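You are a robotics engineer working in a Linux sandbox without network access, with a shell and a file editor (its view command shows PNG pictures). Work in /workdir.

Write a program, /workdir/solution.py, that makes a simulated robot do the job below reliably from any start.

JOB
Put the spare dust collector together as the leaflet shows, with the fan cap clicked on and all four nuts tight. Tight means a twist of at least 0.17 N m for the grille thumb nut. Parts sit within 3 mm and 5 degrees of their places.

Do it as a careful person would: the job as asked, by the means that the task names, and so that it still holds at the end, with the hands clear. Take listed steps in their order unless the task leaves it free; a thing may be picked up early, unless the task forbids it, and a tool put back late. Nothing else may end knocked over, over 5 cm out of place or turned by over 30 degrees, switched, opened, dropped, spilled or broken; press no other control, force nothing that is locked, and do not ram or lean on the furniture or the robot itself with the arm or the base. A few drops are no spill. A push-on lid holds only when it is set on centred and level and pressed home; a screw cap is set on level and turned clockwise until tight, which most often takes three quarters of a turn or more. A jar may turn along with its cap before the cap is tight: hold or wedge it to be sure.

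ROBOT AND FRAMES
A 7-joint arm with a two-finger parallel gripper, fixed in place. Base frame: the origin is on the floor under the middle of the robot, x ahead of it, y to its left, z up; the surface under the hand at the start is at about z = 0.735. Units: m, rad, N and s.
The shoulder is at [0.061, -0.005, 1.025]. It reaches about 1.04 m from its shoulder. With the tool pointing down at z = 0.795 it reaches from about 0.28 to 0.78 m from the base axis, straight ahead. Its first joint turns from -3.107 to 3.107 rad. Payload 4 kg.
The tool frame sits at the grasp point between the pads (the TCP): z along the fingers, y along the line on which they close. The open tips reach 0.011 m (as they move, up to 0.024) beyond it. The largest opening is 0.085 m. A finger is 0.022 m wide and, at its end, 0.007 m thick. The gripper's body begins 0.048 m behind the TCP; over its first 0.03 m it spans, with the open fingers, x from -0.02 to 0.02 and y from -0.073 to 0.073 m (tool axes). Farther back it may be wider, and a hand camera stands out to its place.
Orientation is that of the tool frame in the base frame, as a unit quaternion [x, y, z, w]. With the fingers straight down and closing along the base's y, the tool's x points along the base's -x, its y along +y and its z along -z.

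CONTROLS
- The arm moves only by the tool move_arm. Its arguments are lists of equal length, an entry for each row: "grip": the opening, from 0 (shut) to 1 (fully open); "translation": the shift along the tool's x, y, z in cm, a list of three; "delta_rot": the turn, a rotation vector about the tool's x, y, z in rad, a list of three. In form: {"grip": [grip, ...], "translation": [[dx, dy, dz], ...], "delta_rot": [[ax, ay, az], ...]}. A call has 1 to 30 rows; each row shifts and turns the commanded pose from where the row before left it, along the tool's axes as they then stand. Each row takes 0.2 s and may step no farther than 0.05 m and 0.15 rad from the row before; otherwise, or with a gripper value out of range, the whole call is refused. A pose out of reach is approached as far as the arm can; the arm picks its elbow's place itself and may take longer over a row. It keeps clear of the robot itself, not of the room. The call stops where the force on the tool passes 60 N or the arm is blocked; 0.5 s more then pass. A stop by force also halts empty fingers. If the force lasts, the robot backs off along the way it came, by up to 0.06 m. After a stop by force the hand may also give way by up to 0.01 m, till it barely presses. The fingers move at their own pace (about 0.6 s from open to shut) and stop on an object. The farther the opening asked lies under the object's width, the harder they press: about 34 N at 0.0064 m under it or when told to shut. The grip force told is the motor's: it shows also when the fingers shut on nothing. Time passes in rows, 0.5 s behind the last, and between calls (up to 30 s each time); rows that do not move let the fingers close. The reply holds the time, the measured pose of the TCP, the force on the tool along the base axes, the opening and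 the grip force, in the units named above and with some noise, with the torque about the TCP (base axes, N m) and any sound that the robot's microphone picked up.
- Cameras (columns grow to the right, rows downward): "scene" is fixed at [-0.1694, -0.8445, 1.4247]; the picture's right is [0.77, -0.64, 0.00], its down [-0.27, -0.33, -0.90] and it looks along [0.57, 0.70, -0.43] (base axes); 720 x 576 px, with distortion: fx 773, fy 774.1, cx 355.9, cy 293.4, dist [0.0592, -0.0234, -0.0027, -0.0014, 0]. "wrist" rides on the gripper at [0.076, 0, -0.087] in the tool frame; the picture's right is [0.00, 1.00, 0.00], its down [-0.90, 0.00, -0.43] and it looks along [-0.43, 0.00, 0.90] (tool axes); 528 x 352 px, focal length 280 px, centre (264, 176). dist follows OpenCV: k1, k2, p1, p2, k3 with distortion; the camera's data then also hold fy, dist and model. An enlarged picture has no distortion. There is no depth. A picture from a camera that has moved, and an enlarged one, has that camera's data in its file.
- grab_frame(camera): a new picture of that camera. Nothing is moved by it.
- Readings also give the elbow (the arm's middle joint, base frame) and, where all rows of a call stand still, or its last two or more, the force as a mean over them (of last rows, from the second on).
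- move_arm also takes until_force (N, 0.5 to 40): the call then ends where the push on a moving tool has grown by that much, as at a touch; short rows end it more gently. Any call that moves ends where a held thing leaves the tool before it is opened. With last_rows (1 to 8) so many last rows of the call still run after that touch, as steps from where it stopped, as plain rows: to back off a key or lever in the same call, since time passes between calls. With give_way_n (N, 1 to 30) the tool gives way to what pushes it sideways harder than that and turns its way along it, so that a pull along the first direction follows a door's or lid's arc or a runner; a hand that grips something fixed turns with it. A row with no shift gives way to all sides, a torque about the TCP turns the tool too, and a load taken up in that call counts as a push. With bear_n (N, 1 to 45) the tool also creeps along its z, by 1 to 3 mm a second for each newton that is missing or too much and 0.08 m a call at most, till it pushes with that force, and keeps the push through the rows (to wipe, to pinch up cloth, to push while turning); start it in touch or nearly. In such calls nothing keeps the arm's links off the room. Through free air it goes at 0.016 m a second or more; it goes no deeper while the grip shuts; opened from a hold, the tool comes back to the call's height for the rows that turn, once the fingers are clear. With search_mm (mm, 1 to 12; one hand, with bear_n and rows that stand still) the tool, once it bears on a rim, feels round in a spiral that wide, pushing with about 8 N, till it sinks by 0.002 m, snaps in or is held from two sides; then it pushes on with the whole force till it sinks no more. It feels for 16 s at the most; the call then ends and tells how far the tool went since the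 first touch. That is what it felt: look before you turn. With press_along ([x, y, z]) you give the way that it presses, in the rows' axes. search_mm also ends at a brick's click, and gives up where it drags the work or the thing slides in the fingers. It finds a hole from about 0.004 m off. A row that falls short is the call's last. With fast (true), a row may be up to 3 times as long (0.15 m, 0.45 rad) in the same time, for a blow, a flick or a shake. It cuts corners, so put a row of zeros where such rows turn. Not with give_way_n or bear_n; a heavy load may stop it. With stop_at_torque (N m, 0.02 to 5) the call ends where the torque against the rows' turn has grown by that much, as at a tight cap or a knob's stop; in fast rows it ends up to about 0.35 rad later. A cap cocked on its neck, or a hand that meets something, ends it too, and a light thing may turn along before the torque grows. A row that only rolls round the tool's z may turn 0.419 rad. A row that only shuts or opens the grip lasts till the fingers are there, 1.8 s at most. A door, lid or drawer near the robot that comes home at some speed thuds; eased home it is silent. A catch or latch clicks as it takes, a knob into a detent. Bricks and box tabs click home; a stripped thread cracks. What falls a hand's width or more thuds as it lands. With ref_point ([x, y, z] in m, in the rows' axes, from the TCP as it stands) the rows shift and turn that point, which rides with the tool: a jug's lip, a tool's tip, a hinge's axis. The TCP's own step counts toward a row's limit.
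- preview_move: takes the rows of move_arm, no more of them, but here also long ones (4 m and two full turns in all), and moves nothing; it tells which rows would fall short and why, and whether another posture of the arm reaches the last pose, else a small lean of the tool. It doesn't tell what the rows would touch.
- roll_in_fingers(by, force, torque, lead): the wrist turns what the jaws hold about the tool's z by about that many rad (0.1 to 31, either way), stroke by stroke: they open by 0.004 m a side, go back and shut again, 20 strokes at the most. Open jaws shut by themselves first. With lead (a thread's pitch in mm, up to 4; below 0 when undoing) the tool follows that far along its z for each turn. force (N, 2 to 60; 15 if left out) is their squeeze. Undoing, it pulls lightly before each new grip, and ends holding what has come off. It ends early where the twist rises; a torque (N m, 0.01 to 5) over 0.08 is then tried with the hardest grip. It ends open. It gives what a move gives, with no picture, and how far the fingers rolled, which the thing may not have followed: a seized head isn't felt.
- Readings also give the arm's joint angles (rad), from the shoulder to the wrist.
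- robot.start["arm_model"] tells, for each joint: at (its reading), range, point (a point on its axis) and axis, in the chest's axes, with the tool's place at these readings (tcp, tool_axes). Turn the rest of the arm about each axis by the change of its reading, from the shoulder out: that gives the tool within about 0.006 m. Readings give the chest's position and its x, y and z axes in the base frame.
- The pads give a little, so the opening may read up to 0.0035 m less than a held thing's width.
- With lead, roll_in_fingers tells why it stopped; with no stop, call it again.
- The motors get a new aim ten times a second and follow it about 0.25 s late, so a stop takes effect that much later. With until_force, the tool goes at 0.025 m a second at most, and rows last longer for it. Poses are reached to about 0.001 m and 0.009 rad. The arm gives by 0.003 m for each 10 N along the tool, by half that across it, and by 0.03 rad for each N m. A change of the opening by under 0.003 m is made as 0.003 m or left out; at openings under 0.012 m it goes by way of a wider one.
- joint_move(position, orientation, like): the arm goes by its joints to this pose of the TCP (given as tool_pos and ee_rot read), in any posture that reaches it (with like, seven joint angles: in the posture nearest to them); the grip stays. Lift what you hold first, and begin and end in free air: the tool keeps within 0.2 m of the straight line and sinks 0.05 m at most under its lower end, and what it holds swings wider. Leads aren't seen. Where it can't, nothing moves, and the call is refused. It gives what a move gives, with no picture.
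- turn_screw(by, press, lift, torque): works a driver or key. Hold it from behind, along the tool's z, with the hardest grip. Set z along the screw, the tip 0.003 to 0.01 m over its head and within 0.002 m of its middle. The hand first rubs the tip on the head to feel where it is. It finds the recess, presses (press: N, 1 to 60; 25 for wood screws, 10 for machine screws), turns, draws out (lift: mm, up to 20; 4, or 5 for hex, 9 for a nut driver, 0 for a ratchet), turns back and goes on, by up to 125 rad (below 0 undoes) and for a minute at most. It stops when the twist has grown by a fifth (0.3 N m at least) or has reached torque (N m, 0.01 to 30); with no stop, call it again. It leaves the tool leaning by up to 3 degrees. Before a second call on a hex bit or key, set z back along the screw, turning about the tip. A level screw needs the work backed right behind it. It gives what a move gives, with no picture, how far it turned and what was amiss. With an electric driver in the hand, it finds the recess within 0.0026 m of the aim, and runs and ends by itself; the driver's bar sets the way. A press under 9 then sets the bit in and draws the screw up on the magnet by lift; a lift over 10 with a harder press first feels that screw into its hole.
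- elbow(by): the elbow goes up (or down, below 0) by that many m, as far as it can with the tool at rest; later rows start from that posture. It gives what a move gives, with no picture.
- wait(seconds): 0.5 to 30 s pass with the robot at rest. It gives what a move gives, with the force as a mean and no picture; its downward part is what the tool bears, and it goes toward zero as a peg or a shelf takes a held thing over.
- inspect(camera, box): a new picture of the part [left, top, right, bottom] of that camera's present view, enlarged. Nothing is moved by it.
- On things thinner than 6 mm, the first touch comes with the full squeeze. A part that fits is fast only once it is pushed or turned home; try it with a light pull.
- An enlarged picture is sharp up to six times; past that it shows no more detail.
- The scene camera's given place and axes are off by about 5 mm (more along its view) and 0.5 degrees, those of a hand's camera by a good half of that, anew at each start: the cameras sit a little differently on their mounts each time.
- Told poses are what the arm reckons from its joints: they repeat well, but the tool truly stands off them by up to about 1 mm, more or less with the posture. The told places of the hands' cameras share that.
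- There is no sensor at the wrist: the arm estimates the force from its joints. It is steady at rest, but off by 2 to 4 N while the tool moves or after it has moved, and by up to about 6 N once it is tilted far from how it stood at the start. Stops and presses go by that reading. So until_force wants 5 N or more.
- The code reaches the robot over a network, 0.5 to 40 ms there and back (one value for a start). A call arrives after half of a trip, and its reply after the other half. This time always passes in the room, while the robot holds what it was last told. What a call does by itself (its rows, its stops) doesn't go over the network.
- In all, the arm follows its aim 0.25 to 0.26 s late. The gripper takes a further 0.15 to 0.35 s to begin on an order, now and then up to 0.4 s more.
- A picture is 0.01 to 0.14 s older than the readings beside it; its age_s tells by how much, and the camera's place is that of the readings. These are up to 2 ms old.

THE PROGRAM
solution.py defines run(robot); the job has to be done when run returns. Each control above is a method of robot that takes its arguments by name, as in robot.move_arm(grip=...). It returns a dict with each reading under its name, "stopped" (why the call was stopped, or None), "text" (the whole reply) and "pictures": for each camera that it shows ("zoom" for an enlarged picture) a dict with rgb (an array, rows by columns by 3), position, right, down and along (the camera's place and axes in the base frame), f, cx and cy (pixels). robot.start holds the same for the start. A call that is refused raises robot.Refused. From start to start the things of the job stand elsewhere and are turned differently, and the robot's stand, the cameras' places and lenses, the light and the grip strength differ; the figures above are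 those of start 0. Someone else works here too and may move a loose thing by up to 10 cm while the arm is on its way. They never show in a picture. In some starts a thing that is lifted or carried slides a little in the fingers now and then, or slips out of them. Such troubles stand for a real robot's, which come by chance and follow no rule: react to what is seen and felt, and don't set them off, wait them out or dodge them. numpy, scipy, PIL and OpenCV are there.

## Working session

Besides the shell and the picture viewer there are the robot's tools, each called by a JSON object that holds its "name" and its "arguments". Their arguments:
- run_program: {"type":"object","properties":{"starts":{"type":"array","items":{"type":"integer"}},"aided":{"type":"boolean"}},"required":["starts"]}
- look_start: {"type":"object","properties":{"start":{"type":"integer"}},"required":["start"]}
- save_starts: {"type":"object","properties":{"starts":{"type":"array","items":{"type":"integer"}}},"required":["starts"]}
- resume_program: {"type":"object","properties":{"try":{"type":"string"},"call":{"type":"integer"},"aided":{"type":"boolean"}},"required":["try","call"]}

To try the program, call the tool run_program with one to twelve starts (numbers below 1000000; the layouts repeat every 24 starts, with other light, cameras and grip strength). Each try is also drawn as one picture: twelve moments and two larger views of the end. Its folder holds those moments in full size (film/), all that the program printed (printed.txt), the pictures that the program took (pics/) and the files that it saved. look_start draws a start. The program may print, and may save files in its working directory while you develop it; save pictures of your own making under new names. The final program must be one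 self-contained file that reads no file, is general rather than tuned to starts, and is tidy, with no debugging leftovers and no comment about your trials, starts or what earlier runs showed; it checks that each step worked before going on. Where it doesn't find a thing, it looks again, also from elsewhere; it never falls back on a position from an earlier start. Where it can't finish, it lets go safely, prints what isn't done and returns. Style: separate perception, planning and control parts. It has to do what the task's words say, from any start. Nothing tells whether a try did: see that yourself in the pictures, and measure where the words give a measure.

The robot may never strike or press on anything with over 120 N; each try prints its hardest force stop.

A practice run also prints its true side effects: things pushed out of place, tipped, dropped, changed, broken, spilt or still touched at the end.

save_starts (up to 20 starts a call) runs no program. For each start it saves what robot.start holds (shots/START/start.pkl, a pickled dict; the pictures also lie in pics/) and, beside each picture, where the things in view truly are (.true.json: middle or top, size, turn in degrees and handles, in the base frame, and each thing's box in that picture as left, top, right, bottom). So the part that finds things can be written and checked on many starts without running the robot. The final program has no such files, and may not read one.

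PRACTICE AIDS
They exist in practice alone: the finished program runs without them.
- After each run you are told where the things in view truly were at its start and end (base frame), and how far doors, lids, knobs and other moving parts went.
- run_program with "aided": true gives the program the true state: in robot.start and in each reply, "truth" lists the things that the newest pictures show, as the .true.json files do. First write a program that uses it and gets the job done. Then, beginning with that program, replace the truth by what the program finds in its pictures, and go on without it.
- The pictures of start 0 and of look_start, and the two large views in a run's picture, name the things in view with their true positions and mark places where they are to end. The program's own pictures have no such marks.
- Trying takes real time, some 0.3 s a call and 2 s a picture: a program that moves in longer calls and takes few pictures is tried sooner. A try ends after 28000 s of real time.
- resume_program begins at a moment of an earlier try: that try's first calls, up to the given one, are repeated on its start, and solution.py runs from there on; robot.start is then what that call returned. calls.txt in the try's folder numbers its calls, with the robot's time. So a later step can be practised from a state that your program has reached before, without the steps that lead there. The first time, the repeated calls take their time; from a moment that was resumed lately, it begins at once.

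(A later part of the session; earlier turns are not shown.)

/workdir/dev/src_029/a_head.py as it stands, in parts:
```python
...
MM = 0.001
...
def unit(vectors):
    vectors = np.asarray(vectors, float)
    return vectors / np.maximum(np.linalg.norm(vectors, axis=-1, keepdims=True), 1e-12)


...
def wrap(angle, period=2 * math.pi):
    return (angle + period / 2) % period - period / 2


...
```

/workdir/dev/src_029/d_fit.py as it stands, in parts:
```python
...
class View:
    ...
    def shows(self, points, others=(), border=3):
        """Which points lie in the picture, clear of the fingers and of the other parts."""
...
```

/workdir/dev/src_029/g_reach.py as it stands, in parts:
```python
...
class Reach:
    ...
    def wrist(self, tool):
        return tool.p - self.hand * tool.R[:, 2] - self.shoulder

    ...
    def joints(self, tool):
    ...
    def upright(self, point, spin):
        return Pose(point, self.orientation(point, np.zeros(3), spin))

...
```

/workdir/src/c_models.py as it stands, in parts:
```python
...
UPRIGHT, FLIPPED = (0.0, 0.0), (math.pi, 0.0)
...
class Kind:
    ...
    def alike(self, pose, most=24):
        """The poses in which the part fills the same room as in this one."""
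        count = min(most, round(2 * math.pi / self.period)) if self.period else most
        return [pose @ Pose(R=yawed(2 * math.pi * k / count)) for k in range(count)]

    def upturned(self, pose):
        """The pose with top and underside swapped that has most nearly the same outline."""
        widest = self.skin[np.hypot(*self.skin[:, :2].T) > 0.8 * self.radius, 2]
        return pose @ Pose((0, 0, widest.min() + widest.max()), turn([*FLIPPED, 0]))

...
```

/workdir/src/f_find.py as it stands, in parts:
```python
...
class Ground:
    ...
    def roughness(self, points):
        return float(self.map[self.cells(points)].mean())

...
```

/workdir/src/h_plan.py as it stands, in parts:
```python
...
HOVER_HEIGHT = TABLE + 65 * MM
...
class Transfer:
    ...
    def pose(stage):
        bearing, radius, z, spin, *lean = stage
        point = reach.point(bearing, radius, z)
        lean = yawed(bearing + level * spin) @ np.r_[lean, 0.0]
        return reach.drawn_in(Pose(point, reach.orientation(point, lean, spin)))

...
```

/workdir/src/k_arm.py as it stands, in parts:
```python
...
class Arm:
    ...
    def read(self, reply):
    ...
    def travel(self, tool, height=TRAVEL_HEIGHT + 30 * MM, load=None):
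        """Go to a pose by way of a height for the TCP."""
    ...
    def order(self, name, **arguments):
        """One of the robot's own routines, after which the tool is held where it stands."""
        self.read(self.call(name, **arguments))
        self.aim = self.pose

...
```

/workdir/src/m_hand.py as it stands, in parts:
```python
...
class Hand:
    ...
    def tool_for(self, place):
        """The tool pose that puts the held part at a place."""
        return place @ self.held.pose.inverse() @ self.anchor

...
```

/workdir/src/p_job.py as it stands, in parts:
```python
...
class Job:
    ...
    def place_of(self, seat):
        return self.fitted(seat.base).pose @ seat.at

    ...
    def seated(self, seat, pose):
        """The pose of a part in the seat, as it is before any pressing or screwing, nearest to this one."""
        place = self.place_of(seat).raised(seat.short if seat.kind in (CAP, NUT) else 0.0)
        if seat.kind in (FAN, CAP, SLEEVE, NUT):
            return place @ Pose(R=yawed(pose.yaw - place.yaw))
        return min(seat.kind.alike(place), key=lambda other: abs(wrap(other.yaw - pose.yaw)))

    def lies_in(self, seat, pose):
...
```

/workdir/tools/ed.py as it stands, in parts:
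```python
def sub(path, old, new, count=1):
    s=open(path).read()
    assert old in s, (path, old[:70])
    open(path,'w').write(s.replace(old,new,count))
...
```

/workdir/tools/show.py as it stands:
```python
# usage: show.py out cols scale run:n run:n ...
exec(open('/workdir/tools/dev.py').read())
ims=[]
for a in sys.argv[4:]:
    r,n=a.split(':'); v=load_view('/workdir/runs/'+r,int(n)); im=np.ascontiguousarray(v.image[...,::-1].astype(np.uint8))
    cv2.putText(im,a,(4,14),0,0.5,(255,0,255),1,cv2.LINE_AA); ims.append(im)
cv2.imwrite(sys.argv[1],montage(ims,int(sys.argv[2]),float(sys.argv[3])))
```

```bash
cd /workdir && grep -h "screw DONE\|take thumb" runs/030_start200/log.txt | cut -c1-200; python3 - <<'E'
import pickle,glob
fs=sorted(glob.glob('runs/030_start200/v*.pkl'))
for f in fs[-1:]+fs[-4:-3]:
    print(f,[(t['name'][-8:],t['centre'],t['tilt']) for t in pickle.load(open(f,'rb'))['truth'] if 'nut' in t['name']])
E
ls runs/030_start200 | grep -v "pkl\|jpg"
```

```text
#59 t90 r134 take thumb nut from tilt 0 pitch 55 skew 0 at [0. 0.] w 24.8 ff 17.7 in-hand offset [-0.5  -0.13 -0.53] [ 0.05 -0.18  0.  ] q [-1.68  1.14 -0.38  1.56 -0.78  0.9   2.42]
#86 t131 r171 take thumb nut from tilt 90 pitch -28 skew 0 at [0. 0.] w 24.8 ff 16.8 in-hand offset [ 0.   -0.23 -0.82] [-0.1 -0.   0. ] q [-0.97  1.02  0.27  1.31 -0.65  1.3  -0.91]
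#370 t522 r592 take thumb nut from tilt 0 pitch 0 skew 0 at [0. 0.] w 24.8 ff 16.1 in-hand offset [-0.22  0.81 -0.47] [ 0.06  0.02 -0.  ] q [-0.63  0.76  0.06  1.77 -0.08  0.62 -1.38]
#441 t672 r913 screw DONE [548.5 -68.5 -1.3 y12.9 t0.3] TRUE [ 593. -248.   11.] foot 4 yaw -90.0 tilt 0 TRUE [549. -67.  49.] foot 0 yaw 13.0 tilt 0
#448 t684 r922 take thumb nut from tilt 0 pitch 0 skew 0 at [0. 0.] w 24.8 ff 18.3 in-hand offset [-0.3   0.08 -0.6 ] [-0.02 -0.06  0.  ] q [-0.76  1.02 -0.2   1.14  0.2   1.    0.64]
#542 t883 r1347 screw DONE [546.6 -68.7 -1.4 y13.3 t0.3] TRUE [474. -23.  94.] foot 87 yaw -111.0 tilt 0 TRUE [548. -68.  49.] foot 0 yaw 14.0 tilt 0
#549 t896 r1357 take thumb nut from tilt 0 pitch 0 skew 0 at [0. 0.] w 24.8 ff 17.7 in-hand offset [-0.13 -0.03 -0.17] [ 0.01 -0.02 -0.  ] q [-0.56  0.96 -0.24  1.29  0.25  0.92  0.53]
#619 t1040 r1689 screw DONE [544.7 -68.9 -1.5 y12.6 t0.2] TRUE [ 500. -141.   94.] foot 87 yaw -134.0 tilt 0 TRUE [546. -68.  49.] foot 0 yaw 13.0 tilt 0
#626 t1051 r1697 take thumb nut from tilt 0 pitch 0 skew 0 at [0. 0.] w 24.8 ff 17.5 in-hand offset [ 0.41  0.11 -0.19] [ 0.04 -0.14  0.  ] q [-0.58  1.09 -0.22  0.98  0.22  1.09  1.06]
#720 t1248 r2141 screw DONE [545.1 -69.5 -1.2 y12.0 t0.3] TRUE [ 619. -115.   94.] foot 87 yaw -23.0 tilt 0 TRUE [546. -68.  49.] foot 0 yaw 12.0 tilt 0
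runs/030_start200/v752.pkl [('humb nut', [0.499, -0.141, 0.829], 0), ('humb nut', [0.618, -0.115, 0.829], 0), ('humb nut', [0.474, -0.022, 0.829], 0)]
runs/030_start200/v743.pkl [('humb nut', [0.499, -0.141, 0.829], 0), ('humb nut', [0.618, -0.115, 0.829], 0), ('humb nut', [0.474, -0.022, 0.829], 0)]
calls.txt
film
film.png
log.txt
pics
printed.txt
solution.py
```

```bash
cd /workdir && sed -n '1,212p' src/d_fit.py; grep -v "elbow" runs/024_start96/log.txt | cut -c1-170 | head -30; cat runs/024_start96/printed.txt | head
```

```text
# =============================================================================
# Perception
# =============================================================================

DIRECTIONS = 8


def sample(image, pixels):
    """Bilinear values of an image at an array of (column, row) points."""
    pixels = np.asarray(pixels, np.float32)
    grid = pixels.reshape(len(pixels), -1, 2)
    values = cv2.remap(image, grid, None, cv2.INTER_LINEAR, borderMode=cv2.BORDER_REPLICATE)
    return values.reshape(pixels.shape[:-1] + image.shape[2:])


def gradients(image, blur):
    smooth = cv2.GaussianBlur(image, (0, 0), blur)
    return (cv2.Scharr(smooth, cv2.CV_32F, 1, 0, scale=1 / 32),
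            cv2.Scharr(smooth, cv2.CV_32F, 0, 1, scale=1 / 32))


def direction_bins(normals):
    angles = np.arctan2(normals[..., 1], normals[..., 0])
    return np.round(angles / math.pi * DIRECTIONS).astype(int) % DIRECTIONS


def edge_distances(gx, gy, floor):
    """For each direction, the distance of every pixel from the nearest edge that faces that way."""
    xx, yy, xy = (gx * gx).mean(2), (gy * gy).mean(2), (gx * gy).mean(2)
    angle = 0.5 * np.arctan2(2 * xy, xx - yy)
    strength = np.sqrt(xx + yy) * 16
    edges = cv2.Canny((strength * np.cos(angle)).astype(np.int16),
                      (strength * np.sin(angle)).astype(np.int16),
                      16 * floor, 26 * floor, L2gradient=True) > 0
    maps = []
    for k in range(DIRECTIONS):
        facing = np.abs(wrap(angle - k * math.pi / DIRECTIONS, math.pi)) < math.pi / DIRECTIONS
        maps.append(cv2.distanceTransform((~(edges & facing)).astype(np.uint8), cv2.DIST_L2, 3))
    return np.minimum(maps, 99.0)


def camera_pose(picture):
    axes = np.array([picture["right"], picture["down"], picture["along"]]).T
    return Pose(picture["position"], Rotation.from_matrix(axes).as_matrix())


class View:
    """An enlarged picture of the hand camera, with the tool pose and opening it was taken at.

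    `seat` is the told place of the camera on the tool and `mount` its true offset from there.
    """

    def __init__(self, picture, mount, width, seat=CAMERA):
        self.image = np.asarray(picture["rgb"], np.float32)
        self.size = np.array(self.image.shape[1::-1])
        self.f = picture["f"]
        self.centre = np.array([picture["cx"], picture["cy"]]) - 0.5
        self.told = camera_pose(picture)
        self.camera = self.told @ mount
        self.tool = self.told @ seat.inverse()
        self.fingers = finger_blocks(width)
        self.gx, self.gy = gradients(self.image, 0.8)
        grain = float(np.percentile(np.sqrt((self.gx ** 2 + self.gy ** 2).mean(2)), 30))
        self.floor = min(max(1.6, 3.0 * grain), 4.5)
        self.distances = edge_distances(self.gx, self.gy, self.floor)
        self.white = float(np.percentile(self.image.mean(2), 92))

    def project(self, points):
        local = self.camera.inverse()(points)
        return self.centre + self.f * local[..., :2] / np.maximum(local[..., 2:], 1e-3)

    def rays(self, pixels):
        local = (np.asarray(pixels) - self.centre) / self.f
        return unit(np.concatenate([local, np.ones_like(local[..., :1])], -1)) @ self.camera.R.T

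    def colours(self, points):
        return sample(self.image, self.project(points))

    def shows(self, points, others=(), border=3):
        """Which points lie in the picture, clear of the fingers and of the other parts."""
        pixels = self.project(points)
        seen = ((pixels > border) & (pixels < self.size - 1 - border)).all(1)
        local = self.tool.inverse()
        for block in self.fingers:
            seen &= ~block.hides(local(points), local(self.camera.p), 1.0 * MM)
        for kind, pose in others:
            local = pose.inverse()
            lifted = points + 1.5 * MM * unit(self.camera.p - points)
            seen &= ~kind.hides(local(lifted), local(self.camera.p), 0.4 * MM)
        return seen

    def motion(self, points, about):
        """Pixel motion of points for each shift along, and turn about, the base axes (n, 2, 6)."""
        local = self.camera.inverse()(points)
        slope = np.zeros((len(points), 2, 3))
        slope[:, 0, 0] = slope[:, 1, 1] = 1
        slope[:, :, 2] = -local[:, :2] / local[:, 2:]
        slope = slope * (self.f / local[:, 2])[:, None, None] @ self.camera.R.T
        return np.concatenate([slope, np.cross((points - about)[:, None], slope)], axis=2)

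    def nearest_edges(self, pixels, normals, reach):
        """Offset along each normal to the best edge within reach, and whether there is one."""
        steps = np.arange(-math.ceil(reach) - 1, math.ceil(reach) + 1.1, 0.5)
        line = pixels[:, None] + steps[None, :, None] * normals[:, None]
        tangents = normals[:, ::-1] * (-1, 1)
        gx, gy = (np.mean([sample(g, line + k * tangents[:, None]) for k in (-1.2, 0, 1.2)], axis=0)
                  for g in (self.gx, self.gy))
        nx, ny = normals[:, 0, None, None], normals[:, 1, None, None]
        across = np.sqrt(((gx * nx + gy * ny) ** 2).mean(2))
        along = np.sqrt(((gy * nx - gx * ny) ** 2).mean(2))
        middle = across[:, 1:-1]
        peak = ((middle >= across[:, 2:]) & (middle > across[:, :-2]) & (middle > self.floor)
                & (along[:, 1:-1] < 0.6 * middle))
        merit = peak * np.sqrt(np.minimum(middle, 25)) * np.exp(-(steps[1:-1] / reach) ** 2 * 1.5)
        best, rows = merit.argmax(1) + 1, np.arange(len(pixels))
        before, here, after = (across[rows, best + k] for k in (-1, 0, 1))
        offsets = steps[best] + 0.25 * (before - after) / np.minimum(before - 2 * here + after, -1e-6)
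        found = (merit.max(1) > 0) & (np.abs(offsets) <= reach)
        return np.where(found, offsets, 0.0), found


def spread(shift, angles, axes=None):
    """Covariance of a pose from deviations (mm and degrees) along the given axes."""
    deviations = np.r_[np.broadcast_to(shift, 3) * MM, np.radians(np.broadcast_to(angles, 3))]
    frame = np.kron(np.eye(2), np.eye(3) if axes is None else axes)
    return frame @ np.diag(deviations ** 2) @ frame.T


def nudged(kind, pose, change):
    """The pose after a shift and a turn about the part's middle."""
    return pose.turned(change[3:], pose(kind.middle)).shifted(change[:3])


def change_between(kind, start, end):
    return np.r_[end(kind.middle) - start(kind.middle), turn_of(end.R @ start.R.T)]


class Match:
    """A model laid on one picture: its pose, how much of it was found and how firmly."""

    def __init__(self, pose, support=0.0, share=0.0, information=None, covariance=None):
        self.pose, self.support, self.share = pose, support, share
        self.information, self.covariance = information, covariance


def model_edges(kind, pose, view, others):
    """Edge points of a model that the view should show, their pixels, normals and share of all."""
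    rows = kind.visible_edges(pose.inverse()(view.camera.p))
    points = pose(rows[:, :3])
    pixels = view.project(points)
    tangents = view.project(points + 1e-4 * rows[:, 3:6] @ pose.R.T) - pixels
    seen = view.shows(points, others) if len(points) else np.zeros(0, bool)
    normals = unit(tangents[:, ::-1] * (-1, 1))
    return points[seen], pixels[seen], normals[seen], seen.sum() / max(len(seen), 1)


def coarse_change(view, pixels, normals, motion, covariance):
    """The change of pose, within the covariance, that best lays the points on the picture's edges."""
    random = np.random.default_rng(0)
    chosen = random.permutation(len(pixels))[:220]
    pixels, bins = pixels[chosen], direction_bins(normals[chosen])
    root = np.linalg.cholesky(covariance + 1e-14 * np.eye(6))
    motion = motion[chosen] @ root
    extent = math.sqrt((motion ** 2).sum((1, 2)).mean())
    if extent < 1.5:
        return np.zeros(6)
    motion = motion.reshape(-1, 6).astype(np.float32)
    trials, scale = random.normal(size=(2500, 6)) * 1.2, 1.0
    trials[0] = 0
    while True:
        tolerance = max(1.5, 0.3 * scale * extent)
        moved = (trials.astype(np.float32) @ motion.T).reshape(len(trials), -1, 2) + pixels + 0.5
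        columns = np.clip(moved[..., 0].astype(int), 0, view.size[0] - 1)
        rows = np.clip(moved[..., 1].astype(int), 0, view.size[1] - 1)
        merit = np.maximum(0, 1 - view.distances[bins, rows, columns] / (1.5 * tolerance)).mean(1)
        best = trials[np.argsort(0.002 * (trials ** 2).sum(1) - merit)[:25]]
        if scale * extent < 2.0:
            return root @ best[0]
        scale *= 0.5
        trials = np.repeat(best, 32, axis=0) + random.normal(size=(800, 6)) * scale * 0.7
        trials[:25] = best


def match(kind, view, guess, covariance, others=()):
    """Lay a model on a picture, starting from a guess of the given covariance."""
    pose = guess
    points, pixels, normals, share = model_edges(kind, pose, view, others)
    if len(points) < 12:
        return Match(guess)
    pose = nudged(kind, pose, coarse_change(
        view, pixels, normals, view.motion(points, pose(kind.middle)), covariance))
    prior = np.linalg.inv(covariance + 1e-14 * np.eye(6))
    pixel_size = norm(pose(kind.middle) - view.camera.p) / view.f
    noise = math.hypot(0.3, 0.05 * MM / pixel_size)
    for reach in (9, 6, 4):
        points, pixels, normals, share = model_edges(kind, pose, view, others)
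        if len(points) < 12:
            return Match(guess)
        local = pose.inverse()(points)
        for _ in range(3):
            points = pose(local)
            offsets, found = view.nearest_edges(view.project(points), normals, reach * noise + 0.5)
            slope = np.einsum("ni,nij->nj", normals, view.motion(points, pose(kind.middle)))
            weights = found / (1 + (offsets / (0.4 * reach * noise)) ** 2)
            weights *= min(1.0, 30 / len(points)) / noise ** 2
            information = slope.T @ (slope * weights[:, None])
            pull = slope.T @ (offsets * weights) - prior @ change_between(kind, guess, pose)
            pose = nudged(kind, pose, np.linalg.solve(information + prior, pull))
    support = float((found & (np.abs(offsets) < 3 * noise)).mean())
    return Match(pose, support, share, information, np.linalg.inv(information + prior))
#1 t4 r2 unwind [-0.21  0.46  0.03  1.23 -0.02  1.45 -1.49]
#108 t202 r141 put_back 
Stopped because the housing was not found.
Not done: motor, fan wheel, fan cap, spacer sleeve, spacer sleeve, spacer sleeve, spacer sleeve, filter frame, filter, filter, grille, thumb nut, thumb nut, thumb nut, thumb nut, wrist rest.
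```

```bash
cd /workdir && export OMP_NUM_THREADS=1 OPENBLAS_NUM_THREADS=1 && python3 tools/show.py view/a.png 3 0.8 024_start96:3 024_start96:5 024_start96:7 024_start96:9 024_start96:11 024_start96:13; python3 - <<'E'
import glob,numpy as np
from PIL import Image
r=[]
for d in sorted(glob.glob('shots/*')):
    f=glob.glob(d+'/pics/*wrist.png')
    if not f: continue
    im=np.array(Image.open(f[0]).convert('RGB'))[:220]
    r.append(((im.min(2)>=250).mean(),(im.max(2)>=254).mean(),np.median(im),d))
r.sort(reverse=True); print(len(r)); [print('%.2f %.2f %d %s'%x) for x in r[:8]]
E
```

```text
84
0.45 0.44 248 shots/205
0.37 0.46 246 shots/19
0.36 0.42 244 shots/12
0.28 0.35 232 shots/241
0.25 0.41 239 shots/214
0.21 0.22 234 shots/5
0.15 0.24 236 shots/246
0.14 0.18 225 shots/211Traceback (most recent call last):
  File "/workdir/tools/show.py", line 5, in <module>
    r,n=a.split(':'); v=load_view('/workdir/runs/'+r,int(n)); im=np.ascontiguousarray(v.image[...,::-1].astype(np.uint8))
                        ~~~~~~~~~^^^^^^^^^^^^^^^^^^^^^^^^^^^
  File "<string>", line 18, in load_view
FileNotFoundError: [Errno 2] No such file or directory: '/workdir/runs/024_start96/v003.pkl'
```

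View /workdir/view/a.png

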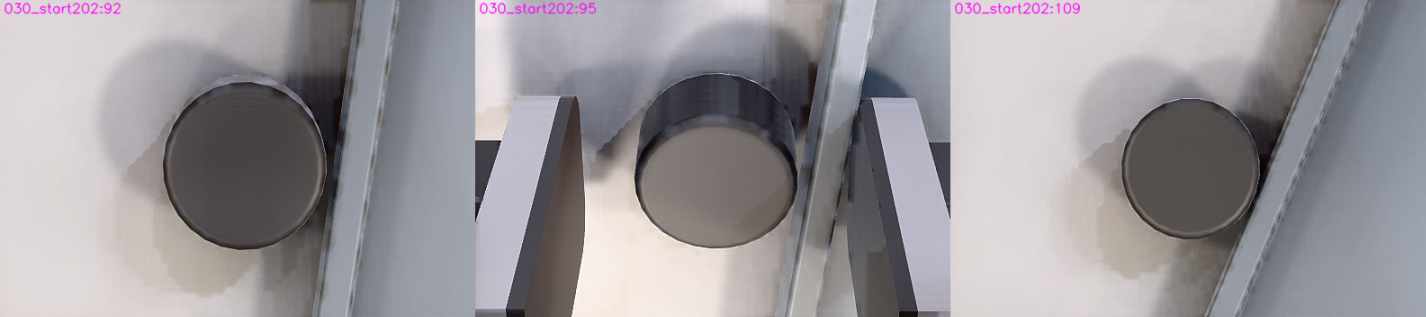

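```bash
cd /workdir && export OMP_NUM_THREADS=1 OPENBLAS_NUM_THREADS=1 && ls runs/024_start96/v*.pkl | head -8 | sed 's/.*\///' | tr '\n' ' '; ls runs/025_start96 | head -30 | tr '\n' ' '; python3 tools/show.py view/a.png 3 0.8 $(ls runs/024_start96/v*.pkl | head -6 | sed 's/.*\/v0*//; s/.pkl//; s/^/024_start96:/')
```

```text
v004.pkl v007.pkl v009.pkl v011.pkl v013.pkl v015.pkl v017.pkl v019.pkl calls.txt film film.png log.txt pics printed.txt solution.py v004.pkl v005.pkl v006.pkl v007.pkl v009.pkl v011.pkl v013.pkl v015.pkl v017.pkl v019.pkl v021.pkl v023.pkl v025.pkl v027.pkl v029.pkl v031.pkl v033.pkl v035.pkl v036.pkl v038.pkl v039.pkl 
```

View /workdir/view/a.png

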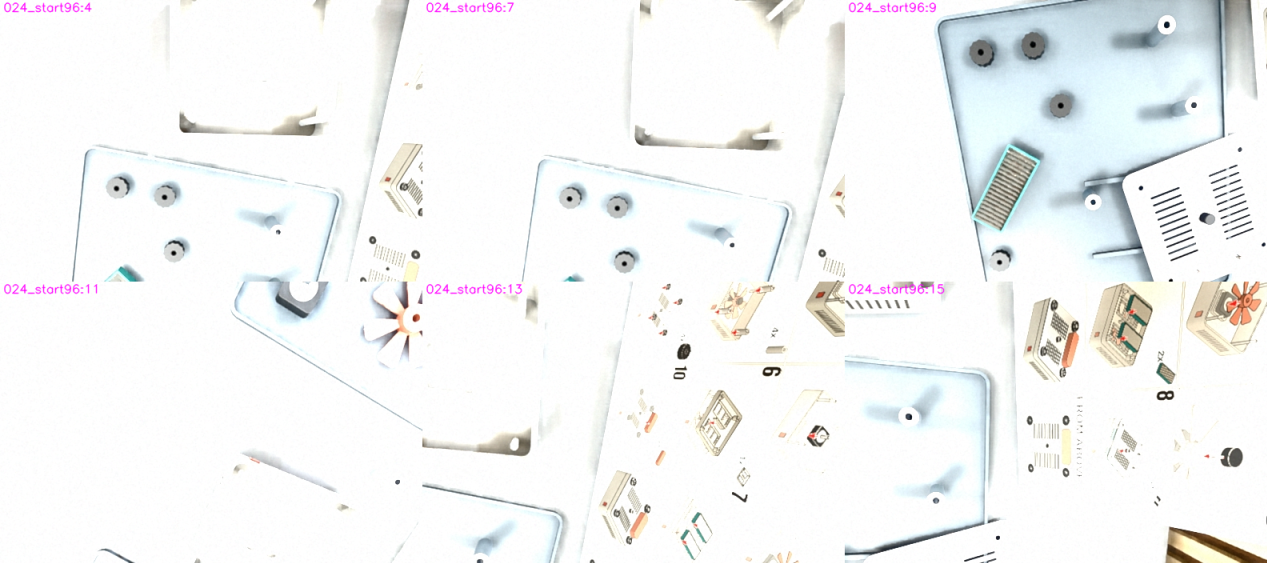

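```bash
cd /workdir && awk 'length>110{print FILENAME":"FNR": "$0}' src/[a-y]_*.py; python3 -m pyflakes --version 2>&1 | head -1; grep -n "#" src/[a-y]_*.py | grep -v "# ===\|# [A-Z][a-z]*$" | cut -c1-170
```

```text
src/c_models.py:51:         """The part turned by a rotation vector (x, y), with its middle over the origin and resting on z = 0."""
src/f_find.py:133:     return [tilt for tilt in kind.tilts if tilt != FLIPPED] + [(x * step, y * step) for x, y in axes for step in steps]
src/f_find.py:204:     if unit(view.camera.p - switch[0]) @ wall.R[:, 1] > -0.13 or not view.shows(np.vstack([row, switch])).all():
src/h_plan.py:118:         corner = np.r_[grip.at, grip.floor] + upright[:, 0] * (aside + back * max(0, 1 - abs(pitch) / math.radians(45)))
src/h_plan.py:286:                 places.append((way + 0.03 * abs(twist) + blocked + 0.2 * scene.ground.roughness(swept), place))
src/k_arm.py:95:                 return self.order("joint_move", position=tool.p.tolist(), like=self.reach.joints(tool).tolist(),
src/m_hand.py:108:             self.arm.travel(self.tool_for(place), HOVER_HEIGHT + 8 * MM + 0.15 * kind.radius + hanging, self.held)
src/p_job.py:157:         """Set one of the parts down on a free spot, as upright as can be. Returns whether one was in reach."""
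src/p_job.py:273:                 part.pose = min(part.kind.alike(part.pose), key=lambda pose: abs(wrap(pose.yaw - self.place_of(seat).yaw)))
python3.13: No module named pyflakes
src/b_shapes.py:4:# Part models
src/c_models.py:5:# Ways in which a part can lie, as rotation vectors (x, y).
src/h_plan.py:74:# The first grip of each kind leaves the fingers room at the part's seat.
src/k_arm.py:54:            # Rows add to a commanded pose that is never told: keep the record of it from drifting.
src/l_observer.py:3:# Camera distance, spin, and the arcs' radii, span and spacing, for a first and a closer search.
src/p_job.py:4:# The job
src/p_job.py:272:                # Later seats count from the part's axes, so these have to be the housing's.
src/p_job.py:320:    except Exception as failure:  # whatever ends the job, the hand still has to let go safely
```

```bash
cd /workdir && export OMP_NUM_THREADS=1 OPENBLAS_NUM_THREADS=1 && python3 - <<'E'
exec(open('tools/ed.py').read())
sub('src/c_models.py','"""The part turned by a rotation vector (x, y), with its middle over the origin and resting on z = 0."""','"""The part turned by a rotation vector (x, y), resting on z = 0, its middle over the origin."""')
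sub('src/f_find.py','''    return [tilt for tilt in kind.tilts if tilt != FLIPPED] + [(x * step, y * step) for x, y in axes for step in steps]
''','''    leaning = [(x * step, y * step) for x, y in axes for step in steps]
    return [tilt for tilt in kind.tilts if tilt != FLIPPED] + leaning
''')
sub('src/f_find.py','''    if unit(view.camera.p - switch[0]) @ wall.R[:, 1] > -0.13 or not view.shows(np.vstack([row, switch])).all():
''','''    facing = -unit(view.camera.p - switch[0]) @ wall.R[:, 1]
    if facing < 0.13 or not view.shows(np.vstack([row, switch])).all():
''')
sub('src/h_plan.py','''        corner = np.r_[grip.at, grip.floor] + upright[:, 0] * (aside + back * max(0, 1 - abs(pitch) / math.radians(45)))
''','''        offset = aside + back * max(0, 1 - abs(pitch) / math.radians(45))
        corner = np.r_[grip.at, grip.floor] + upright[:, 0] * offset
''')
sub('src/h_plan.py','''                places.append((way + 0.03 * abs(twist) + blocked + 0.2 * scene.ground.roughness(swept), place))
''','''                cost = way + 0.03 * abs(twist) + blocked + 0.2 * scene.ground.roughness(swept)
                places.append((cost, place))
''')
sub('src/k_arm.py','''                return self.order("joint_move", position=tool.p.tolist(), like=self.reach.joints(tool).tolist(),
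                                  orientation=Rotation.from_matrix(tool.R).as_quat().tolist())
''','''                return self.order("joint_move", position=tool.p.tolist(),
                                  orientation=Rotation.from_matrix(tool.R).as_quat().tolist(),
                                  like=self.reach.joints(tool).tolist())
''')
sub('src/m_hand.py','''        try:
            self.arm.travel(self.tool_for(place), HOVER_HEIGHT + 8 * MM + 0.15 * kind.radius + hanging, self.held)
''','''        height = HOVER_HEIGHT + 8 * MM + 0.15 * kind.radius + hanging
        try:
            self.arm.travel(self.tool_for(place), height, self.held)
''')
sub('src/p_job.py','"""Set one of the parts down on a free spot, as upright as can be. Returns whether one was in reach."""','"""Set one of the parts on a free spot, as upright as can be. Returns whether one was in reach."""')
sub('src/p_job.py','''                part.pose = min(part.kind.alike(part.pose), key=lambda pose: abs(wrap(pose.yaw - self.place_of(seat).yaw)))
''','''                part.pose = part.kind.nearest_like(part.pose, self.place_of(seat).yaw)
''')
sub('src/p_job.py','''        return min(seat.kind.alike(place), key=lambda other: abs(wrap(other.yaw - pose.yaw)))
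''','''        return seat.kind.nearest_like(place, pose.yaw)
''')
sub('src/c_models.py','''    def upturned(self, pose):''','''    def nearest_like(self, pose, yaw):
        return min(self.alike(pose), key=lambda like: abs(wrap(like.yaw - yaw)))

    def upturned(self, pose):''')
E
awk 'length>110{print FILENAME":"FNR": "$0}' src/[a-y]_*.py; tools/build.sh dev/debug.py
```

```text
2420 solution.py
```

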